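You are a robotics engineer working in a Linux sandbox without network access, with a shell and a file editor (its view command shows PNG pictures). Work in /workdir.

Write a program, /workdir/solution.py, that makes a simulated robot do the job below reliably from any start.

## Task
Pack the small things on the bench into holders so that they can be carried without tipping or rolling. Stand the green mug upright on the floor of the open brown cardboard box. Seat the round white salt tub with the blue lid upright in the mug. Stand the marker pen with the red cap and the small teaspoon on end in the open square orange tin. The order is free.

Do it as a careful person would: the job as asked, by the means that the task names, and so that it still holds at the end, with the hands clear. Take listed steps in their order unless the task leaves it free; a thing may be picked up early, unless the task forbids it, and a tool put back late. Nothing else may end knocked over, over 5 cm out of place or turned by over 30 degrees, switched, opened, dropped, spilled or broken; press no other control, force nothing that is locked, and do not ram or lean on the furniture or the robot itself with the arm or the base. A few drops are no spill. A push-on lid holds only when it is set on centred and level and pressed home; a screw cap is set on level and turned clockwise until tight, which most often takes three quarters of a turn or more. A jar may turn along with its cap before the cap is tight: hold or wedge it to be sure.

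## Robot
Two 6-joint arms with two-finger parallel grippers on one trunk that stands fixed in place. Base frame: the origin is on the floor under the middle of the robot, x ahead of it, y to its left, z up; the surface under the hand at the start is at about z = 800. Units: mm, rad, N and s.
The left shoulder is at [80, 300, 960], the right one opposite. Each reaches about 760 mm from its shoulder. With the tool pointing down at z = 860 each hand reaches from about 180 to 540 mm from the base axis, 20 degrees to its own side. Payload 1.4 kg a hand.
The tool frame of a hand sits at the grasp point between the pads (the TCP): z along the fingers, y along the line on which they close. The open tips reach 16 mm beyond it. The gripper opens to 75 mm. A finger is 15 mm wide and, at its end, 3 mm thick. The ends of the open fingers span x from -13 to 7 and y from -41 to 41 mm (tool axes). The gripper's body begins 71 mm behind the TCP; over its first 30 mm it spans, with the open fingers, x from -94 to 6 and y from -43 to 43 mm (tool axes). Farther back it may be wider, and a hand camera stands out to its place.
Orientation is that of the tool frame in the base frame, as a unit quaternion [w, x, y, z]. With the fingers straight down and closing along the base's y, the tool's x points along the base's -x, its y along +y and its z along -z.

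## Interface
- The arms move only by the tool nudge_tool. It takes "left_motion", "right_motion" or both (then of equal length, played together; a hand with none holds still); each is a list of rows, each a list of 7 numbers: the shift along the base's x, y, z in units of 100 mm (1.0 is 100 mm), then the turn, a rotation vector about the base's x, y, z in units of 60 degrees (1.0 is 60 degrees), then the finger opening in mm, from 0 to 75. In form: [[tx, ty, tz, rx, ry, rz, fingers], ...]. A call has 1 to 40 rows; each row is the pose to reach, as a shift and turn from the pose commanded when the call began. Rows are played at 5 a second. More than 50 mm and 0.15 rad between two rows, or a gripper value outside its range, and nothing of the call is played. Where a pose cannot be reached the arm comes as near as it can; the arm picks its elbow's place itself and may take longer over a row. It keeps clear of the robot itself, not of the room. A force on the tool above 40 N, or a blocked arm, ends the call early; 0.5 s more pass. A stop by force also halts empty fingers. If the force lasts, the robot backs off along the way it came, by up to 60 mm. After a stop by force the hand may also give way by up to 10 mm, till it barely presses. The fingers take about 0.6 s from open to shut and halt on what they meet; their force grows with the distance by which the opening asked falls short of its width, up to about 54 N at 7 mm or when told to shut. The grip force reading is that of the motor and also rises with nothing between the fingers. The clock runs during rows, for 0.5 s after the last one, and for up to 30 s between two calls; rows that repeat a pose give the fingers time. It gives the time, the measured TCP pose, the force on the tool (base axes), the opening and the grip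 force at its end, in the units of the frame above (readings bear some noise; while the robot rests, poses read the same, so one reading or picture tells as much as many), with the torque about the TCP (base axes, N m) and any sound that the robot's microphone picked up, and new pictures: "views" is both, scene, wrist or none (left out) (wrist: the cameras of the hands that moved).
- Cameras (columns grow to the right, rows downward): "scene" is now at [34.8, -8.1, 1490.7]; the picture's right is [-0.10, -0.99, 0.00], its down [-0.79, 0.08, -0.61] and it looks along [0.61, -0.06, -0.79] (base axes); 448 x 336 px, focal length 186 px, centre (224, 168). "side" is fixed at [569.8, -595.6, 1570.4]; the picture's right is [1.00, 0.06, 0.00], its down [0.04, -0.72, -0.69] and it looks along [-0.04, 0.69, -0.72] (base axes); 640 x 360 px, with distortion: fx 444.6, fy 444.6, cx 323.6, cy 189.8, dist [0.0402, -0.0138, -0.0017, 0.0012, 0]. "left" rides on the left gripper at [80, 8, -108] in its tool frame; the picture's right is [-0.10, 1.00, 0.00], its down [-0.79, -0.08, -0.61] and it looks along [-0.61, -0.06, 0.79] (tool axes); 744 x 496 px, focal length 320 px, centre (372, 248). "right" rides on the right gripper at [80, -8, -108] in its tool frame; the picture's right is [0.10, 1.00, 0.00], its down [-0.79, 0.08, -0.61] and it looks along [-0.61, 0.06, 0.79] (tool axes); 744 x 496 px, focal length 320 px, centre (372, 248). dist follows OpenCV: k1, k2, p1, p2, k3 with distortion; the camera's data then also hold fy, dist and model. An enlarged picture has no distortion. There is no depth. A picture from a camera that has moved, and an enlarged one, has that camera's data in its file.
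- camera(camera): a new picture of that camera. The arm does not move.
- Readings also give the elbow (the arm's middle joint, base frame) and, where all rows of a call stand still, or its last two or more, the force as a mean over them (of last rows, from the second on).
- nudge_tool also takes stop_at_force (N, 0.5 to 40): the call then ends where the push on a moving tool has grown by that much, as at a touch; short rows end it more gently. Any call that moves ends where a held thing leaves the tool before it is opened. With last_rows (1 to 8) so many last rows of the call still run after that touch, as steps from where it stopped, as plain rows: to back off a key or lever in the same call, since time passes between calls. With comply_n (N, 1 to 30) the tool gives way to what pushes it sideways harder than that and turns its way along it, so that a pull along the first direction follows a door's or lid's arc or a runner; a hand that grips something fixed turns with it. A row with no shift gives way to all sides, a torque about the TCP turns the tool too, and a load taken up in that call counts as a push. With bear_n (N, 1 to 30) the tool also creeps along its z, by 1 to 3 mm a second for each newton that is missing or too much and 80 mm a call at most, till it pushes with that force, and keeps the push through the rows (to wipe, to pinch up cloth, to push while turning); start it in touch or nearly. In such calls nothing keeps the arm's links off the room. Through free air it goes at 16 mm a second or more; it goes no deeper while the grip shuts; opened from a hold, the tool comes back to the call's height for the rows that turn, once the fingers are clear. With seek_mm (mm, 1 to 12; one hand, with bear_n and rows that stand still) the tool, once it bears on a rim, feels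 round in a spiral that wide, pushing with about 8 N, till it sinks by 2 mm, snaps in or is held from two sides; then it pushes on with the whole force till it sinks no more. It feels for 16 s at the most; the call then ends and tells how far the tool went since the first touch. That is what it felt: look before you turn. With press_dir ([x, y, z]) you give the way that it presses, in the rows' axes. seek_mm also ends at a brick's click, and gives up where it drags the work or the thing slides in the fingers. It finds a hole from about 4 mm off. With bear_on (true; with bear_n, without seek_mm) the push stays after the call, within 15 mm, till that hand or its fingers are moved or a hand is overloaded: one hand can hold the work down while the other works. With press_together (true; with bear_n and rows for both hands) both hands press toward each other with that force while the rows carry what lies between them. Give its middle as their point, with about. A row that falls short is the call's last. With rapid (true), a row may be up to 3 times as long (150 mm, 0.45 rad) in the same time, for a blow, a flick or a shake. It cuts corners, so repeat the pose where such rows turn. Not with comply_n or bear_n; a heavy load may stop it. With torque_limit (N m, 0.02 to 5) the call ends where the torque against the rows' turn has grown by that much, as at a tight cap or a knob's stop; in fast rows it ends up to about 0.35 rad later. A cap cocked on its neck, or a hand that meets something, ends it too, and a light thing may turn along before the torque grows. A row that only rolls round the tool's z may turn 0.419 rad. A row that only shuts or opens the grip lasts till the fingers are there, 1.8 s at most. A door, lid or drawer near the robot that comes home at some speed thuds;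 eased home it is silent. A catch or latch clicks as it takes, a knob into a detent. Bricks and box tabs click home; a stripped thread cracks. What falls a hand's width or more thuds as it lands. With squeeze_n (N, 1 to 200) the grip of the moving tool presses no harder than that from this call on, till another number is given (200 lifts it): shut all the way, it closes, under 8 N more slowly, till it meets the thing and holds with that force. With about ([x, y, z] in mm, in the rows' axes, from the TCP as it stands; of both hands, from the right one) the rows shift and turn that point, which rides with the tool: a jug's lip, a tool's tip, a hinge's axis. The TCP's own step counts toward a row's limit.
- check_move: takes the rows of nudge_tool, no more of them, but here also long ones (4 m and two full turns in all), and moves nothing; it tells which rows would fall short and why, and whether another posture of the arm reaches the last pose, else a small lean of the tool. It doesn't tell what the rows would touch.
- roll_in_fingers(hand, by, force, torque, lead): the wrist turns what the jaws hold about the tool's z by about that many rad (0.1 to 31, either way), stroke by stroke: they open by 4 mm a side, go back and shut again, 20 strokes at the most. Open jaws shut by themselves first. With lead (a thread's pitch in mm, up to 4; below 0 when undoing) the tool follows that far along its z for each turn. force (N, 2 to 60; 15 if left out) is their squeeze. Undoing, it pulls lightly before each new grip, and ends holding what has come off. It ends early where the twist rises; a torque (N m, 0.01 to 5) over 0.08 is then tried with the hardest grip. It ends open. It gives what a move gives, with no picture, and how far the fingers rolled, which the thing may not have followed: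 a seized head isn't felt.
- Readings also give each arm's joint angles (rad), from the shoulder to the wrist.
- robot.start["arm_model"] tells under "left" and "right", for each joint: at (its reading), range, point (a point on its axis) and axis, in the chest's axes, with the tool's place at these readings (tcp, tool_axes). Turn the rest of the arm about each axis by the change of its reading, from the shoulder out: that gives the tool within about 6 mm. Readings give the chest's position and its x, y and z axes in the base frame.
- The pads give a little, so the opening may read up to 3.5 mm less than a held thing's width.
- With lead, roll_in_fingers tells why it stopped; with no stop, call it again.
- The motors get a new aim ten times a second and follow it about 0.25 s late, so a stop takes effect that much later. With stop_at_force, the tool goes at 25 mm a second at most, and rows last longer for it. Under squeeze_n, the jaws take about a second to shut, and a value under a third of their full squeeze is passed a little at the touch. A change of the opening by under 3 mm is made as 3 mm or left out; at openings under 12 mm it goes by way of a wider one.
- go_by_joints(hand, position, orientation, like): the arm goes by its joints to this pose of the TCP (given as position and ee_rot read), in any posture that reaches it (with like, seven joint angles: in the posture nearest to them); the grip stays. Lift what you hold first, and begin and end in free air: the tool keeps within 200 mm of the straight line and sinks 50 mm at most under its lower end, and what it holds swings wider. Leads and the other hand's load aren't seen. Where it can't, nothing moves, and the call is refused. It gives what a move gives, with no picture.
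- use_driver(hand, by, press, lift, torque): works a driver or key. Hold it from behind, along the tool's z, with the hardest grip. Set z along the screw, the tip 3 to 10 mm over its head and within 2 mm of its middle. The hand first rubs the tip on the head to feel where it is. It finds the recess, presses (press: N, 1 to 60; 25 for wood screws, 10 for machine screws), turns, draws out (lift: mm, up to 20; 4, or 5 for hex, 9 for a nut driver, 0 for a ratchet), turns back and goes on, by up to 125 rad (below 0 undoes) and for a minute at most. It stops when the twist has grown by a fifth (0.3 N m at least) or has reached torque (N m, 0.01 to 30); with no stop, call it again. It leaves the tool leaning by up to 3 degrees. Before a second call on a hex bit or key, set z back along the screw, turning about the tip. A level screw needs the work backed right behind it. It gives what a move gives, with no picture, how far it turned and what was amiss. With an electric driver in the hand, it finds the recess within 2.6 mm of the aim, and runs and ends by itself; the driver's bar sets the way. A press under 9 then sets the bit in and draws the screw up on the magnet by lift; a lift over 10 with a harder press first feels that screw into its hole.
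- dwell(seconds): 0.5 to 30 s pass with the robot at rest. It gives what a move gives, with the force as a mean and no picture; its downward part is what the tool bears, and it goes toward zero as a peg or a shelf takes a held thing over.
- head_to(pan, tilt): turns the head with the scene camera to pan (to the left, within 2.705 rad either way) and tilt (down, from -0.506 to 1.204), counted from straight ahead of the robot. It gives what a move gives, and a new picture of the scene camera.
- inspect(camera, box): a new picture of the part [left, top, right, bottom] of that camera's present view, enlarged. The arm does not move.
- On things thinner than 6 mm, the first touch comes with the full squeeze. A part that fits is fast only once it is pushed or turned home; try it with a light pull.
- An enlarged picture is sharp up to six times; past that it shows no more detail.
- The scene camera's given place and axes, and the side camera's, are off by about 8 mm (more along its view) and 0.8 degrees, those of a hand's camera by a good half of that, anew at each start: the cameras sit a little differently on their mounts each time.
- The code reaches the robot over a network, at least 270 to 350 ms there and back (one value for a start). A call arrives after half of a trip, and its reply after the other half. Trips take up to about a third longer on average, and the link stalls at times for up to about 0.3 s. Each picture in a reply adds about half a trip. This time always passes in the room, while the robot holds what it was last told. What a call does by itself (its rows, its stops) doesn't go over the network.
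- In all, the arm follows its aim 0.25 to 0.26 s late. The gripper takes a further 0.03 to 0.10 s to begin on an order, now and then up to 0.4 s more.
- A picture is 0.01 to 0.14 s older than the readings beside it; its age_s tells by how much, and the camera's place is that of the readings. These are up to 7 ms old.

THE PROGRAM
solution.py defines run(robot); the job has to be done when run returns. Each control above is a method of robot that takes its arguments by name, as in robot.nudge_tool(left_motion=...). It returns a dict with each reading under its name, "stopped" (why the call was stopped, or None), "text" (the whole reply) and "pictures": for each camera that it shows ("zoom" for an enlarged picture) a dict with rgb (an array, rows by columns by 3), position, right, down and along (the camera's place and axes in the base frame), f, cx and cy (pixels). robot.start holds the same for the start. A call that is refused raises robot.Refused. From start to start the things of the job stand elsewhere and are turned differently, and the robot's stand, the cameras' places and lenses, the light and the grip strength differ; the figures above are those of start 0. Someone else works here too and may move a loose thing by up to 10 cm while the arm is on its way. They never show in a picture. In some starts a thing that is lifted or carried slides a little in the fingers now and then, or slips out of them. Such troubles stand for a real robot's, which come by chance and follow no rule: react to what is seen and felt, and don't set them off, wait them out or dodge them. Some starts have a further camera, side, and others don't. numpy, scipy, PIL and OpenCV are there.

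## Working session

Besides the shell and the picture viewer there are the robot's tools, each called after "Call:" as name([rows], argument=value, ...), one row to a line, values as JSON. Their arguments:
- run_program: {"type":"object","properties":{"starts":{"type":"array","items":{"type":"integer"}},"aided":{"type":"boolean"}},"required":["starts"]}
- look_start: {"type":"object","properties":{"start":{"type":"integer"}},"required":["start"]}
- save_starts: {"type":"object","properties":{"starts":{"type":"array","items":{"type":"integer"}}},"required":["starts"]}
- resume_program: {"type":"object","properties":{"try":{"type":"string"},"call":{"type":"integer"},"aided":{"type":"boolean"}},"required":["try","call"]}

Start 0 reads:
time_s: 0.0
left_position: [397.7, 300.3, 884.8]
left_ee_rot: [0.003, 0.003, 1.0, 0.003]
left_contact_force: [0.1, 0.0, -0.2]
left_moment: [-0.02, -0.04, 0.01]
left_width: 74.9
left_grasp_force: 0.0
left_joint angles: [0.003, 0.464, 0.0, 1.63, 1.042, 1.578, -0.003]
left_elbow: [198.0, 299.9, 1195.8]
right_position: [399.2, -300.8, 884.1]
right_ee_rot: [0.004, 0.0, 1.0, 0.003]
right_contact_force: [-0.5, -0.5, 0.8]
right_moment: [-0.02, -0.02, -0.02]
right_width: 74.9
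right_grasp_force: 0.0
right_joint angles: [-0.003, 0.468, 0.0, 1.628, 1.038, 1.566, -0.003]
right_elbow: [198.9, -300.9, 1196.0]
chest position: [0.0, -0.2, 960.1]
chest axes: [[1.0, 0.0, 0.0], [0.0, 1.0, 0.0], [0.0, 0.0, 1.0]]
head pan, tilt: [-0.099, 0.915]
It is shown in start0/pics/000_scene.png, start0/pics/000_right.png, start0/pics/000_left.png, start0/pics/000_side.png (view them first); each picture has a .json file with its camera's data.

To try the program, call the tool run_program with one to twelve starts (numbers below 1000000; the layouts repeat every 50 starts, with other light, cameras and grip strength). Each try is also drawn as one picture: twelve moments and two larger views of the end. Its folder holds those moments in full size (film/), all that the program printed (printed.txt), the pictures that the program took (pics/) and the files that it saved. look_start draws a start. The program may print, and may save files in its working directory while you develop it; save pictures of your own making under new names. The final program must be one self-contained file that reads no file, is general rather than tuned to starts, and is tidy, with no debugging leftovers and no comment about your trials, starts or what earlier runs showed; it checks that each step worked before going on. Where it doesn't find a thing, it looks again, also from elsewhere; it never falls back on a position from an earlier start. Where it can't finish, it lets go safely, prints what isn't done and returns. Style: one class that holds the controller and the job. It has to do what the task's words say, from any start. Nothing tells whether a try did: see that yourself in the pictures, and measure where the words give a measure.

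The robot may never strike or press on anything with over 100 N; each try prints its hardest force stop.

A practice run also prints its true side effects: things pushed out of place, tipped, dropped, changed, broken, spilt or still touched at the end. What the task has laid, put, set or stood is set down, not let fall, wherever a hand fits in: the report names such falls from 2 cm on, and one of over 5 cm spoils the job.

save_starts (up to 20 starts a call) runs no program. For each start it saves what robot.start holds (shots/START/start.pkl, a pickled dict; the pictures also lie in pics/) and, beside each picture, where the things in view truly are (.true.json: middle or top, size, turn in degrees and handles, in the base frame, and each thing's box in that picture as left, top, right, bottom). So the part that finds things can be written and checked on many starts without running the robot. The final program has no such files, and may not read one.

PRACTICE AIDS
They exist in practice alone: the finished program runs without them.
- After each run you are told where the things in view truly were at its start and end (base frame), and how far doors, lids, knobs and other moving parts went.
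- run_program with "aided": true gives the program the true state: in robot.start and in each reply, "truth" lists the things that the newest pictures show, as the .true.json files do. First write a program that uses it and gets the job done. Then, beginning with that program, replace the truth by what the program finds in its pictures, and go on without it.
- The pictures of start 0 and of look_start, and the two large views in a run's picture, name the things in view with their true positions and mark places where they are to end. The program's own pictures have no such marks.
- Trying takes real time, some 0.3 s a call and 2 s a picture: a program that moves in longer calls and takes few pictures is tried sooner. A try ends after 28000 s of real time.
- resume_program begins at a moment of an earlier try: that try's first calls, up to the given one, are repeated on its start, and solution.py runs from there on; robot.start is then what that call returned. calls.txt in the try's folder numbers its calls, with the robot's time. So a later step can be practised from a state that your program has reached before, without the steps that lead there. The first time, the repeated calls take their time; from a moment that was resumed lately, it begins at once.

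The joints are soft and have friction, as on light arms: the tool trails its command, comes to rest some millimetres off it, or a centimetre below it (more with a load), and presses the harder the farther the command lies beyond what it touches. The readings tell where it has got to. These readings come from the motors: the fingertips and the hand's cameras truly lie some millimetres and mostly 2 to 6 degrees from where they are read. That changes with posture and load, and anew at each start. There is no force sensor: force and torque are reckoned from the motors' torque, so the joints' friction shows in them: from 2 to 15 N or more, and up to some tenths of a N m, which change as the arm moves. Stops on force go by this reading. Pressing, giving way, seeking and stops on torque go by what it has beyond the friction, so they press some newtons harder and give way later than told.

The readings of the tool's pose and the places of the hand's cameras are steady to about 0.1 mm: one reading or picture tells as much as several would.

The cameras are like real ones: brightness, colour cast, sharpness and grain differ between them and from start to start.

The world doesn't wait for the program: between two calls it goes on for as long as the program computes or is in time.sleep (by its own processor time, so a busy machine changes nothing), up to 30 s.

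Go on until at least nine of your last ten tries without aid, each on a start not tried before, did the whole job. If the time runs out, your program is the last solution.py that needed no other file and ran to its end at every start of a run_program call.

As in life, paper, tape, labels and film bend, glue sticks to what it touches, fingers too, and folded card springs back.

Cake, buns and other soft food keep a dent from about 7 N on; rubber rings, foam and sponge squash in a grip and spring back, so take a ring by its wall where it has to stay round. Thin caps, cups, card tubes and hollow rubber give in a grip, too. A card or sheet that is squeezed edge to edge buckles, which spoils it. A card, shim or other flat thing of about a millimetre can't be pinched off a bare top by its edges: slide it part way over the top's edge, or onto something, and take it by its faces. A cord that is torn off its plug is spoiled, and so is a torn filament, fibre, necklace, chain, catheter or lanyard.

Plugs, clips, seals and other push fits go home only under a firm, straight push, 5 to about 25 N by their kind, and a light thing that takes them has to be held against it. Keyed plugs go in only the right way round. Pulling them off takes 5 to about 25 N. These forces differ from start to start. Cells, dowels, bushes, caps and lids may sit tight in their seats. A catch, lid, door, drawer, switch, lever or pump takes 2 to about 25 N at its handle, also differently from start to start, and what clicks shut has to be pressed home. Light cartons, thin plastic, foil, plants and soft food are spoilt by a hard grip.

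```bash
cd /workdir; ls -laR . | head -50; cat start0/pics/*.json; nproc; free -g; python3 -c "import cv2, scipy, numpy; print(cv2.__version__, scipy.__version__, numpy.__version__)"; pip list 2>/dev/null
```

```text
.:
total 16
drwxr-xr-x  4 agent agent 4096 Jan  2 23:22 .
drwxr-xr-x 22 root  root  4096 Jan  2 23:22 ..
drwxr-xr-x  2 agent agent 4096 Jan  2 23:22 pics
drwxr-xr-x  3 agent agent 4096 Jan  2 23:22 start0

./pics:
total 8
drwxr-xr-x 2 agent agent 4096 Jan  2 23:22 .
drwxr-xr-x 4 agent agent 4096 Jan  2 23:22 ..

./start0:
total 12
drwxr-xr-x 3 agent agent 4096 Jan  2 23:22 .
drwxr-xr-x 4 agent agent 4096 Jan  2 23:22 ..
drwxr-xr-x 2 agent agent 4096 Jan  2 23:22 pics

./start0/pics:
total 1480
drwxr-xr-x 2 agent agent   4096 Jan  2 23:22 .
drwxr-xr-x 3 agent agent   4096 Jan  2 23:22 ..
-rw-r--r-- 1 agent agent    194 Jan  1  1970 000_left.json
-rw-r--r-- 1 agent agent 523499 Jan  1  1970 000_left.png
-rw-r--r-- 1 agent agent    195 Jan  1  1970 000_right.json
-rw-r--r-- 1 agent agent 389373 Jan  1  1970 000_right.png
-rw-r--r-- 1 agent agent    194 Jan  1  1970 000_scene.json
-rw-r--r-- 1 agent agent 224579 Jan  1  1970 000_scene.png
-rw-r--r-- 1 agent agent    274 Jan  1  1970 000_side.json
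-rw-r--r-- 1 agent agent 345204 Jan  1  1970 000_side.png
{"position": [316.3, 307.8, 992.4], "right": [0.1049, 0.9945, 0.0076], "down": [0.7831, -0.0873, 0.6156], "along": [0.6128, -0.0586, -0.788], "f": 320.4, "cx": 372.0, "cy": 248.0, "age_s": 0.04}{"position": [318.2, -309.5, 990.7], "right": [-0.0967, 0.9953, 0.0041], "down": [0.7823, 0.0734, 0.6185], "along": [0.6153, 0.063, -0.7858], "f": 320.4, "cx": 372.0, "cy": 248.0, "age_s": 0.028}{"position": [34.8, -8.1, 1490.7], "right": [-0.1001, -0.995, 0.0], "down": [-0.7878, 0.0792, -0.6108], "along": [0.6077, -0.0611, -0.7918], "f": 185.5, "cx": 224.0, "cy": 168.0, "age_s": 0.031}{"position": [569.8, -595.6, 1570.4], "right": [0.9984, 0.0566, 0.0], "down": [0.0407, -0.7187, -0.6941], "along": [-0.0393, 0.693, -0.7198], "f": 444.6, "cx": 323.6, "cy": 189.8, "fy": 444.6, "dist": [0.0402, -0.0138, -0.0017, 0.0012, 0], "model": "radial", "age_s": 0.064}2
               total        used        free      shared  buff/cache   available
Mem:               3           0           3           0           0           3
Swap:              0           0           0
4.12.0 1.16.1 2.3.5
```

View /workdir/start0/pics/000_scene.png

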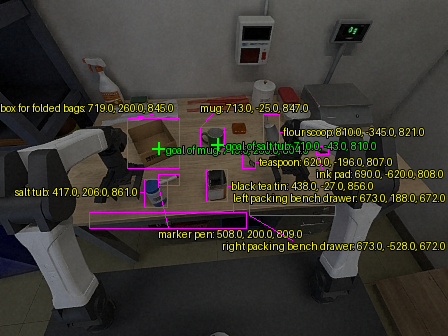

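View /workdir/start0/pics/000_right.png

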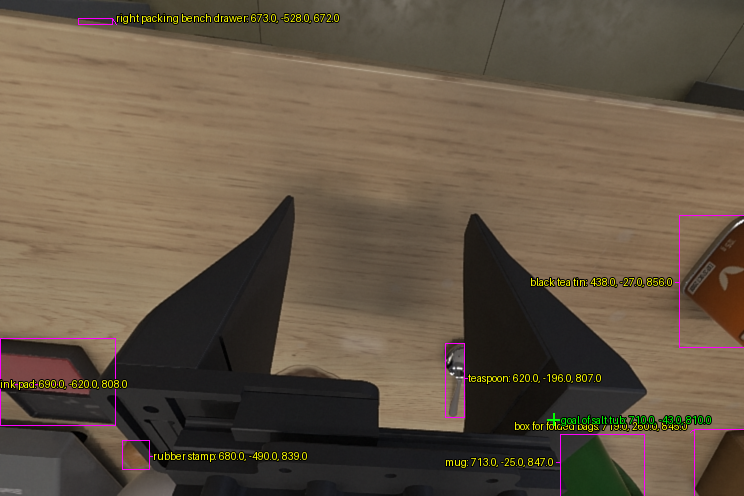

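View /workdir/start0/pics/000_left.png

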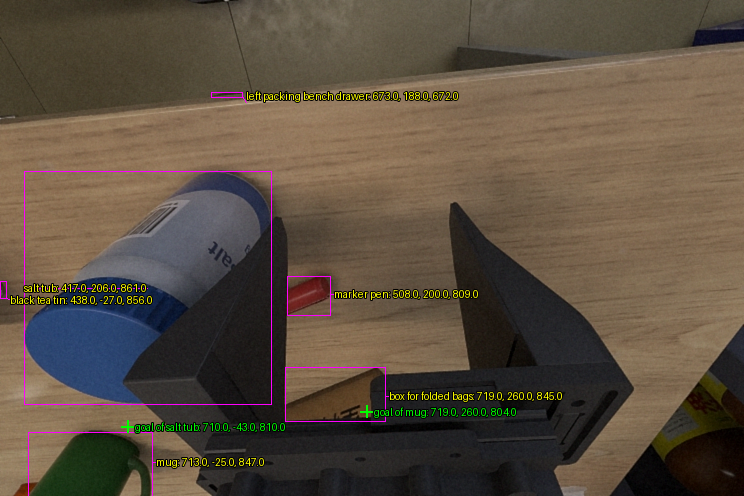

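View /workdir/start0/pics/000_side.png

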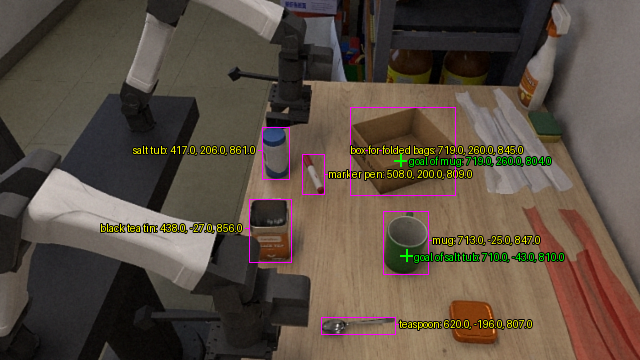

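Call:
save_starts(starts=[0,1,2,3,4,5,6,7,8,9,10,11,12,13,14,15,16,17,18,19])

```text
shots/0: start.pkl, pics/000_scene.true.json, pics/000_right.true.json, pics/000_left.true.json, pics/000_side.true.json
shots/1: start.pkl, pics/000_scene.true.json, pics/000_right.true.json, pics/000_left.true.json, pics/000_side.true.json
shots/2: start.pkl, pics/000_scene.true.json, pics/000_right.true.json, pics/000_left.true.json, pics/000_side.true.json
shots/3: start.pkl, pics/000_scene.true.json, pics/000_right.true.json, pics/000_left.true.json, pics/000_side.true.json
shots/4: start.pkl, pics/000_scene.true.json, pics/000_right.true.json, pics/000_left.true.json, pics/000_side.true.json
shots/5: start.pkl, pics/000_scene.true.json, pics/000_right.true.json, pics/000_left.true.json, pics/000_side.true.json
shots/6: start.pkl, pics/000_scene.true.json, pics/000_right.true.json, pics/000_left.true.json, pics/000_side.true.json
shots/7: start.pkl, pics/000_scene.true.json, pics/000_right.true.json, pics/000_left.true.json, pics/000_side.true.json
shots/8: start.pkl, pics/000_scene.true.json, pics/000_right.true.json, pics/000_left.true.json, pics/000_side.true.json
shots/9: start.pkl, pics/000_scene.true.json, pics/000_right.true.json, pics/000_left.true.json, pics/000_side.true.json
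shots/10: start.pkl, pics/000_scene.true.json, pics/000_right.true.json, pics/000_left.true.json, pics/000_side.true.json
shots/11: start.pkl, pics/000_scene.true.json, pics/000_right.true.json, pics/000_left.true.json, pics/000_side.true.json
shots/12: start.pkl, pics/000_scene.true.json, pics/000_right.true.json, pics/000_left.true.json, pics/000_side.true.json
shots/13: start.pkl, pics/000_scene.true.json, pics/000_right.true.json, pics/000_left.true.json, pics/000_side.true.json
shots/14: start.pkl, pics/000_scene.true.json, pics/000_right.true.json, pics/000_left.true.json, pics/000_side.true.json
shots/15: start.pkl, pics/000_scene.true.json, pics/000_right.true.json, pics/000_left.true.json, pics/000_side.true.json
shots/16: start.pkl, pics/000_scene.true.json, pics/000_right.true.json, pics/000_left.true.json, pics/000_side.true.json
shots/17: start.pkl, pics/000_scene.true.json, pics/000_right.true.json, pics/000_left.true.json, pics/000_side.true.json
shots/18: start.pkl, pics/000_scene.true.json, pics/000_right.true.json, pics/000_left.true.json, pics/000_side.true.json
shots/19: start.pkl, pics/000_scene.true.json, pics/000_right.true.json, pics/000_left.true.json, pics/000_side.true.json
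```

```bash
cd /workdir; ls shots/0/pics; cat shots/0/pics/000_scene.true.json; echo; python3 -c "
import pickle
d=pickle.load(open('shots/0/start.pkl','rb'))
for k,v in d.items():
    if k=='pictures':
        for c,p in v.items(): print(c,{a:(b.shape if a=='rgb' else b) for a,b in p.items()})
    else: print(repr(k),v)
"
```

```text
000_left.json
000_left.png
000_left.true.json
000_right.json
000_right.png
000_right.true.json
000_scene.json
000_scene.png
000_scene.true.json
000_side.json
000_side.png
000_side.true.json
{"time_s": 0.0, "things": [{"name": "mug", "centre": [713.0, -25.0, 847.0], "size": [116.0, 78.0, 95.0], "yaw": 79.0, "tilt": 0, "foot_top_z": [800.0, 895.0], "handles": [[724.0, 27.0, 855.0]], "box": [200, 127, 224, 151]}, {"name": "bag box", "top": [719.0, 260.0, 804.0], "size": [164.0, 184.0], "yaw": -63.0}, {"name": "salt tub", "centre": [417.0, 206.0, 861.0], "size": [58.0, 58.0, 122.0], "yaw": 164.0, "tilt": 0, "foot_top_z": [800.0, 922.0], "box": [144, 179, 167, 207]}, {"name": "marker pen", "centre": [508.0, 200.0, 809.0], "size": [135.0, 20.0, 18.0], "yaw": 112.0, "tilt": 0, "foot_top_z": [800.0, 818.0], "box": [158, 174, 179, 185]}, {"name": "black tea tin", "centre": [438.0, -27.0, 856.0], "size": [74.0, 74.0, 113.0], "yaw": 5.0, "tilt": 0, "foot_top_z": [800.0, 913.0], "box": [206, 169, 227, 201]}, {"name": "teaspoon", "centre": [620.0, -196.0, 807.0], "size": [140.0, 29.0, 14.0], "yaw": -168.0, "tilt": 0, "foot_top_z": [800.0, 814.0], "handles": [[639.0, -192.0, 807.0]], "box": [242, 148, 255, 168]}, {"name": "box for folded bags", "centre": [719.0, 260.0, 845.0], "size": [170.0, 190.0, 90.0], "yaw": -63.0, "tilt": 0, "foot_top_z": [800.0, 890.0], "box": [127, 118, 179, 168]}, {"name": "rubber stamp", "centre": [680.0, -490.0, 839.0], "size":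 [62.0, 32.0, 78.0], "yaw": -90.0, "tilt": 0, "foot_top_z": [800.0, 878.0], "handles": [[680.0, -490.0, 861.0]]}, {"name": "left packing bench drawer", "centre": [673.0, 188.0, 672.0], "handles": [[364.0, 188.0, 701.0]], "moves": "slides", "axis": [-1.0, 0.0, 0.0], "now": 0.0, "shut_open": [0.0, 620.0], "box": [89, 212, 246, 228]}, {"name": "right packing bench drawer", "centre": [673.0, -528.0, 672.0], "handles": [[364.0, -528.0, 701.0]], "moves": "slides", "axis": [-1.0, 0.0, 0.0], "now": 0.0, "shut_open": [0.0, 620.0], "box": [249, 205, 335, 215]}, {"name": "flour scoop", "centre": [810.0, -345.0, 821.0], "size": [219.0, 75.0, 41.0], "yaw": 0.0, "tilt": 0, "foot_top_z": [800.0, 841.0], "handles": [[875.0, -344.0, 825.0]], "box": [263, 114, 279, 145]}, {"name": "ink pad", "centre": [690.0, -620.0, 808.0], "size": [110.0, 144.0, 16.0], "yaw": -90.0, "tilt": 0, "foot_top_z": [800.0, 816.0], "box": [316, 146, 328, 154]}]}
'stopped' None
'text' time_s: 0.0
left_position: [397.7, 300.3, 884.8]
left_ee_rot: [0.003, 0.003, 1.0, 0.003]
left_contact_force: [0.1, 0.0, -0.2]
left_moment: [-0.02, -0.04, 0.01]
left_width: 74.9
left_grasp_force: 0.0
left_joint angles: [0.003, 0.464, 0.0, 1.63, 1.042, 1.578, -0.003]
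left_elbow: [198.0, 299.9, 1195.8]
right_position: [399.2, -300.8, 884.1]
right_ee_rot: [0.004, 0.0, 1.0, 0.003]
right_contact_force: [-0.5, -0.5, 0.8]
right_moment: [-0.02, -0.02, -0.02]
right_width: 74.9
right_grasp_force: 0.0
right_joint angles: [-0.003, 0.468, 0.0, 1.628, 1.038, 1.566, -0.003]
right_elbow: [198.9, -300.9, 1196.0]
chest position: [0.0, -0.2, 960.1]
chest axes: [[1.0, 0.0, 0.0], [0.0, 1.0, 0.0], [0.0, 0.0, 1.0]]
head pan, tilt: [-0.099, 0.915]
'time_s' 0.0
'left_position' [397.7, 300.3, 884.8]
'left_ee_rot' [0.003, 0.003, 1.0, 0.003]
'left_contact_force' [0.1, 0.0, -0.2]
'left_moment' [-0.02, -0.04, 0.01]
'left_width' 74.9
'left_grasp_force' 0.0
'left_joint angles' [0.003, 0.464, 0.0, 1.63, 1.042, 1.578, -0.003]
'left_elbow' [198.0, 299.9, 1195.8]
'right_position' [399.2, -300.8, 884.1]
'right_ee_rot' [0.004, 0.0, 1.0, 0.003]
'right_contact_force' [-0.5, -0.5, 0.8]
'right_moment' [-0.02, -0.02, -0.02]
'right_width' 74.9
'right_grasp_force' 0.0
'right_joint angles' [-0.003, 0.468, 0.0, 1.628, 1.038, 1.566, -0.003]
'right_elbow' [198.9, -300.9, 1196.0]
'chest position' [0.0, -0.2, 960.1]
'chest axes' [[1.0, 0.0, 0.0], [0.0, 1.0, 0.0], [0.0, 0.0, 1.0]]
'head pan, tilt' [-0.099, 0.915]
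scene {'position': array([  34.8,   -8.1, 1490.7]), 'right': array([-0.1001, -0.995 ,  0.    ]), 'down': array([-0.7878,  0.0792, -0.6108]), 'along': array([ 0.6077, -0.0611, -0.7918]), 'f': 185.5, 'cx': 224.0, 'cy': 168.0, 'age_s': 0.031, 'rgb': (336, 448, 3)}
right {'position': array([ 318.2, -309.5,  990.7]), 'right': array([-0.0967,  0.9953,  0.0041]), 'down': array([0.7823, 0.0734, 0.6185]), 'along': array([ 0.6153,  0.063 , -0.7858]), 'f': 320.4, 'cx': 372.0, 'cy': 248.0, 'age_s': 0.028, 'rgb': (496, 744, 3)}
left {'position': array([316.3, 307.8, 992.4]), 'right': array([0.1049, 0.9945, 0.0076]), 'down': array([ 0.7831, -0.0873,  0.6156]), 'along': array([ 0.6128, -0.0586, -0.788 ]), 'f': 320.4, 'cx': 372.0, 'cy': 248.0, 'age_s': 0.04, 'rgb': (496, 744, 3)}
side {'position': array([ 569.8, -595.6, 1570.4]), 'right': array([0.9984, 0.0566, 0.    ]), 'down': array([ 0.0407, -0.7187, -0.6941]), 'along': array([-0.0393,  0.693 , -0.7198]), 'f': 444.6, 'cx': 323.6, 'cy': 189.8, 'fy': 444.6, 'dist': array([ 0.0402, -0.0138, -0.0017,  0.0012,  0.    ]), 'model': 'radial', 'age_s': 0.064, 'rgb': (360, 640, 3)}
'arm_model' {'left': {'at': [0.00279, 0.46408, 0.0, 1.63049, 1.04126, 1.57725, -0.00436], 'range': [[-2.58309, 3.01942], [-1.53589, 2.05949], [0.0, 0.0], [0.03491, 3.05433], [-1.53589, 1.53589], [0.03491, 3.10669], [-2.05949, 2.05949]], 'point': [[60.0, 300.0, -40.9], [80.0, 299.9, 0.0], [80.0, 299.9, 0.0], [198.2, 299.6, 236.1], [440.3, 298.9, 165.5], [480.3, 298.8, 91.7], [441.0, 299.2, 56.2]], 'axis': [[0.0, 0.0, -1.0], [0.0028, 1.0, 0.0], [0.0, 0.0, 0.0], [0.0028, 1.0, 0.0], [0.0028, 1.0, 0.0], [1.0, -0.0028, 0.0057], [-0.0057, -0.0064, 1.0]], 'slides': [False, False, False, False, False, False, False], 'tcp': [397.7, 300.3, -75.1], 'tool_axes': [[-1.0, 0.0071,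 -0.0056], [0.0071, 1.0, 0.0065], [0.0057, 0.0064, -1.0]]}, 'right': {'at': [-0.00419, 0.46757, 0.0, 1.62769, 1.03795, 1.56626, -0.00367], 'range': [[-2.58309, 3.01942], [-1.53589, 2.05949], [0.0, 0.0], [0.03491, 3.05433], [-1.53589, 1.53589], [0.03491, 3.10669], [-2.05949, 2.05949]], 'point': [[60.0, -300.0, -40.9], [80.0, -300.1, 0.0], [80.0, -300.1, 0.0], [199.0, -300.6, 235.7], [441.1, -301.6, 164.9], [481.2, -301.7, 91.2], [442.0, -301.4, 55.6]], 'axis': [[0.0, 0.0, 1.0], [0.0041, 1.0, 0.0], [0.0, 0.0, 0.0], [0.0041, 1.0, 0.0], [0.0041, 1.0, 0.0], [-1.0, 0.0041, -0.0083], [0.0084, 0.0044, -1.0]], 'slides': [False, False, False, False, False, False, False], 'tcp': [399.1, -300.8, -75.8], 'tool_axes': [[-1.0, 0.0004, -0.0084], [0.0004, 1.0, 0.0044], [0.0084, 0.0044, -1.0]]}}
```

Call:
save_starts(starts=[20,21,22,23,24,25,26,27,28,29,30,31,32,33,34,35,36,37,38,39])

```text
shots/20: start.pkl, pics/000_scene.true.json, pics/000_right.true.json, pics/000_left.true.json, pics/000_side.true.json
shots/21: start.pkl, pics/000_scene.true.json, pics/000_right.true.json, pics/000_left.true.json, pics/000_side.true.json
shots/22: start.pkl, pics/000_scene.true.json, pics/000_right.true.json, pics/000_left.true.json, pics/000_side.true.json
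shots/23: start.pkl, pics/000_scene.true.json, pics/000_right.true.json, pics/000_left.true.json, pics/000_side.true.json
shots/24: start.pkl, pics/000_scene.true.json, pics/000_right.true.json, pics/000_left.true.json, pics/000_side.true.json
shots/25: start.pkl, pics/000_scene.true.json, pics/000_right.true.json, pics/000_left.true.json, pics/000_side.true.json
shots/26: start.pkl, pics/000_scene.true.json, pics/000_right.true.json, pics/000_left.true.json, pics/000_side.true.json
shots/27: start.pkl, pics/000_scene.true.json, pics/000_right.true.json, pics/000_left.true.json, pics/000_side.true.json
shots/28: start.pkl, pics/000_scene.true.json, pics/000_right.true.json, pics/000_left.true.json, pics/000_side.true.json
shots/29: start.pkl, pics/000_scene.true.json, pics/000_right.true.json, pics/000_left.true.json, pics/000_side.true.json
shots/30: start.pkl, pics/000_scene.true.json, pics/000_right.true.json, pics/000_left.true.json, pics/000_side.true.json
shots/31: start.pkl, pics/000_scene.true.json, pics/000_right.true.json, pics/000_left.true.json, pics/000_side.true.json
shots/32: start.pkl, pics/000_scene.true.json, pics/000_right.true.json, pics/000_left.true.json, pics/000_side.true.json
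shots/33: start.pkl, pics/000_scene.true.json, pics/000_right.true.json, pics/000_left.true.json, pics/000_side.true.json
shots/34: start.pkl, pics/000_scene.true.json, pics/000_right.true.json, pics/000_left.true.json, pics/000_side.true.json
shots/35: start.pkl, pics/000_scene.true.json, pics/000_right.true.json, pics/000_left.true.json, pics/000_side.true.json
shots/36: start.pkl, pics/000_scene.true.json, pics/000_right.true.json, pics/000_left.true.json, pics/000_side.true.json
shots/37: start.pkl, pics/000_scene.true.json, pics/000_right.true.json, pics/000_left.true.json, pics/000_side.true.json
shots/38: start.pkl, pics/000_scene.true.json, pics/000_right.true.json, pics/000_left.true.json, pics/000_side.true.json
shots/39: start.pkl, pics/000_scene.true.json, pics/000_right.true.json, pics/000_left.true.json, pics/000_side.true.json
```

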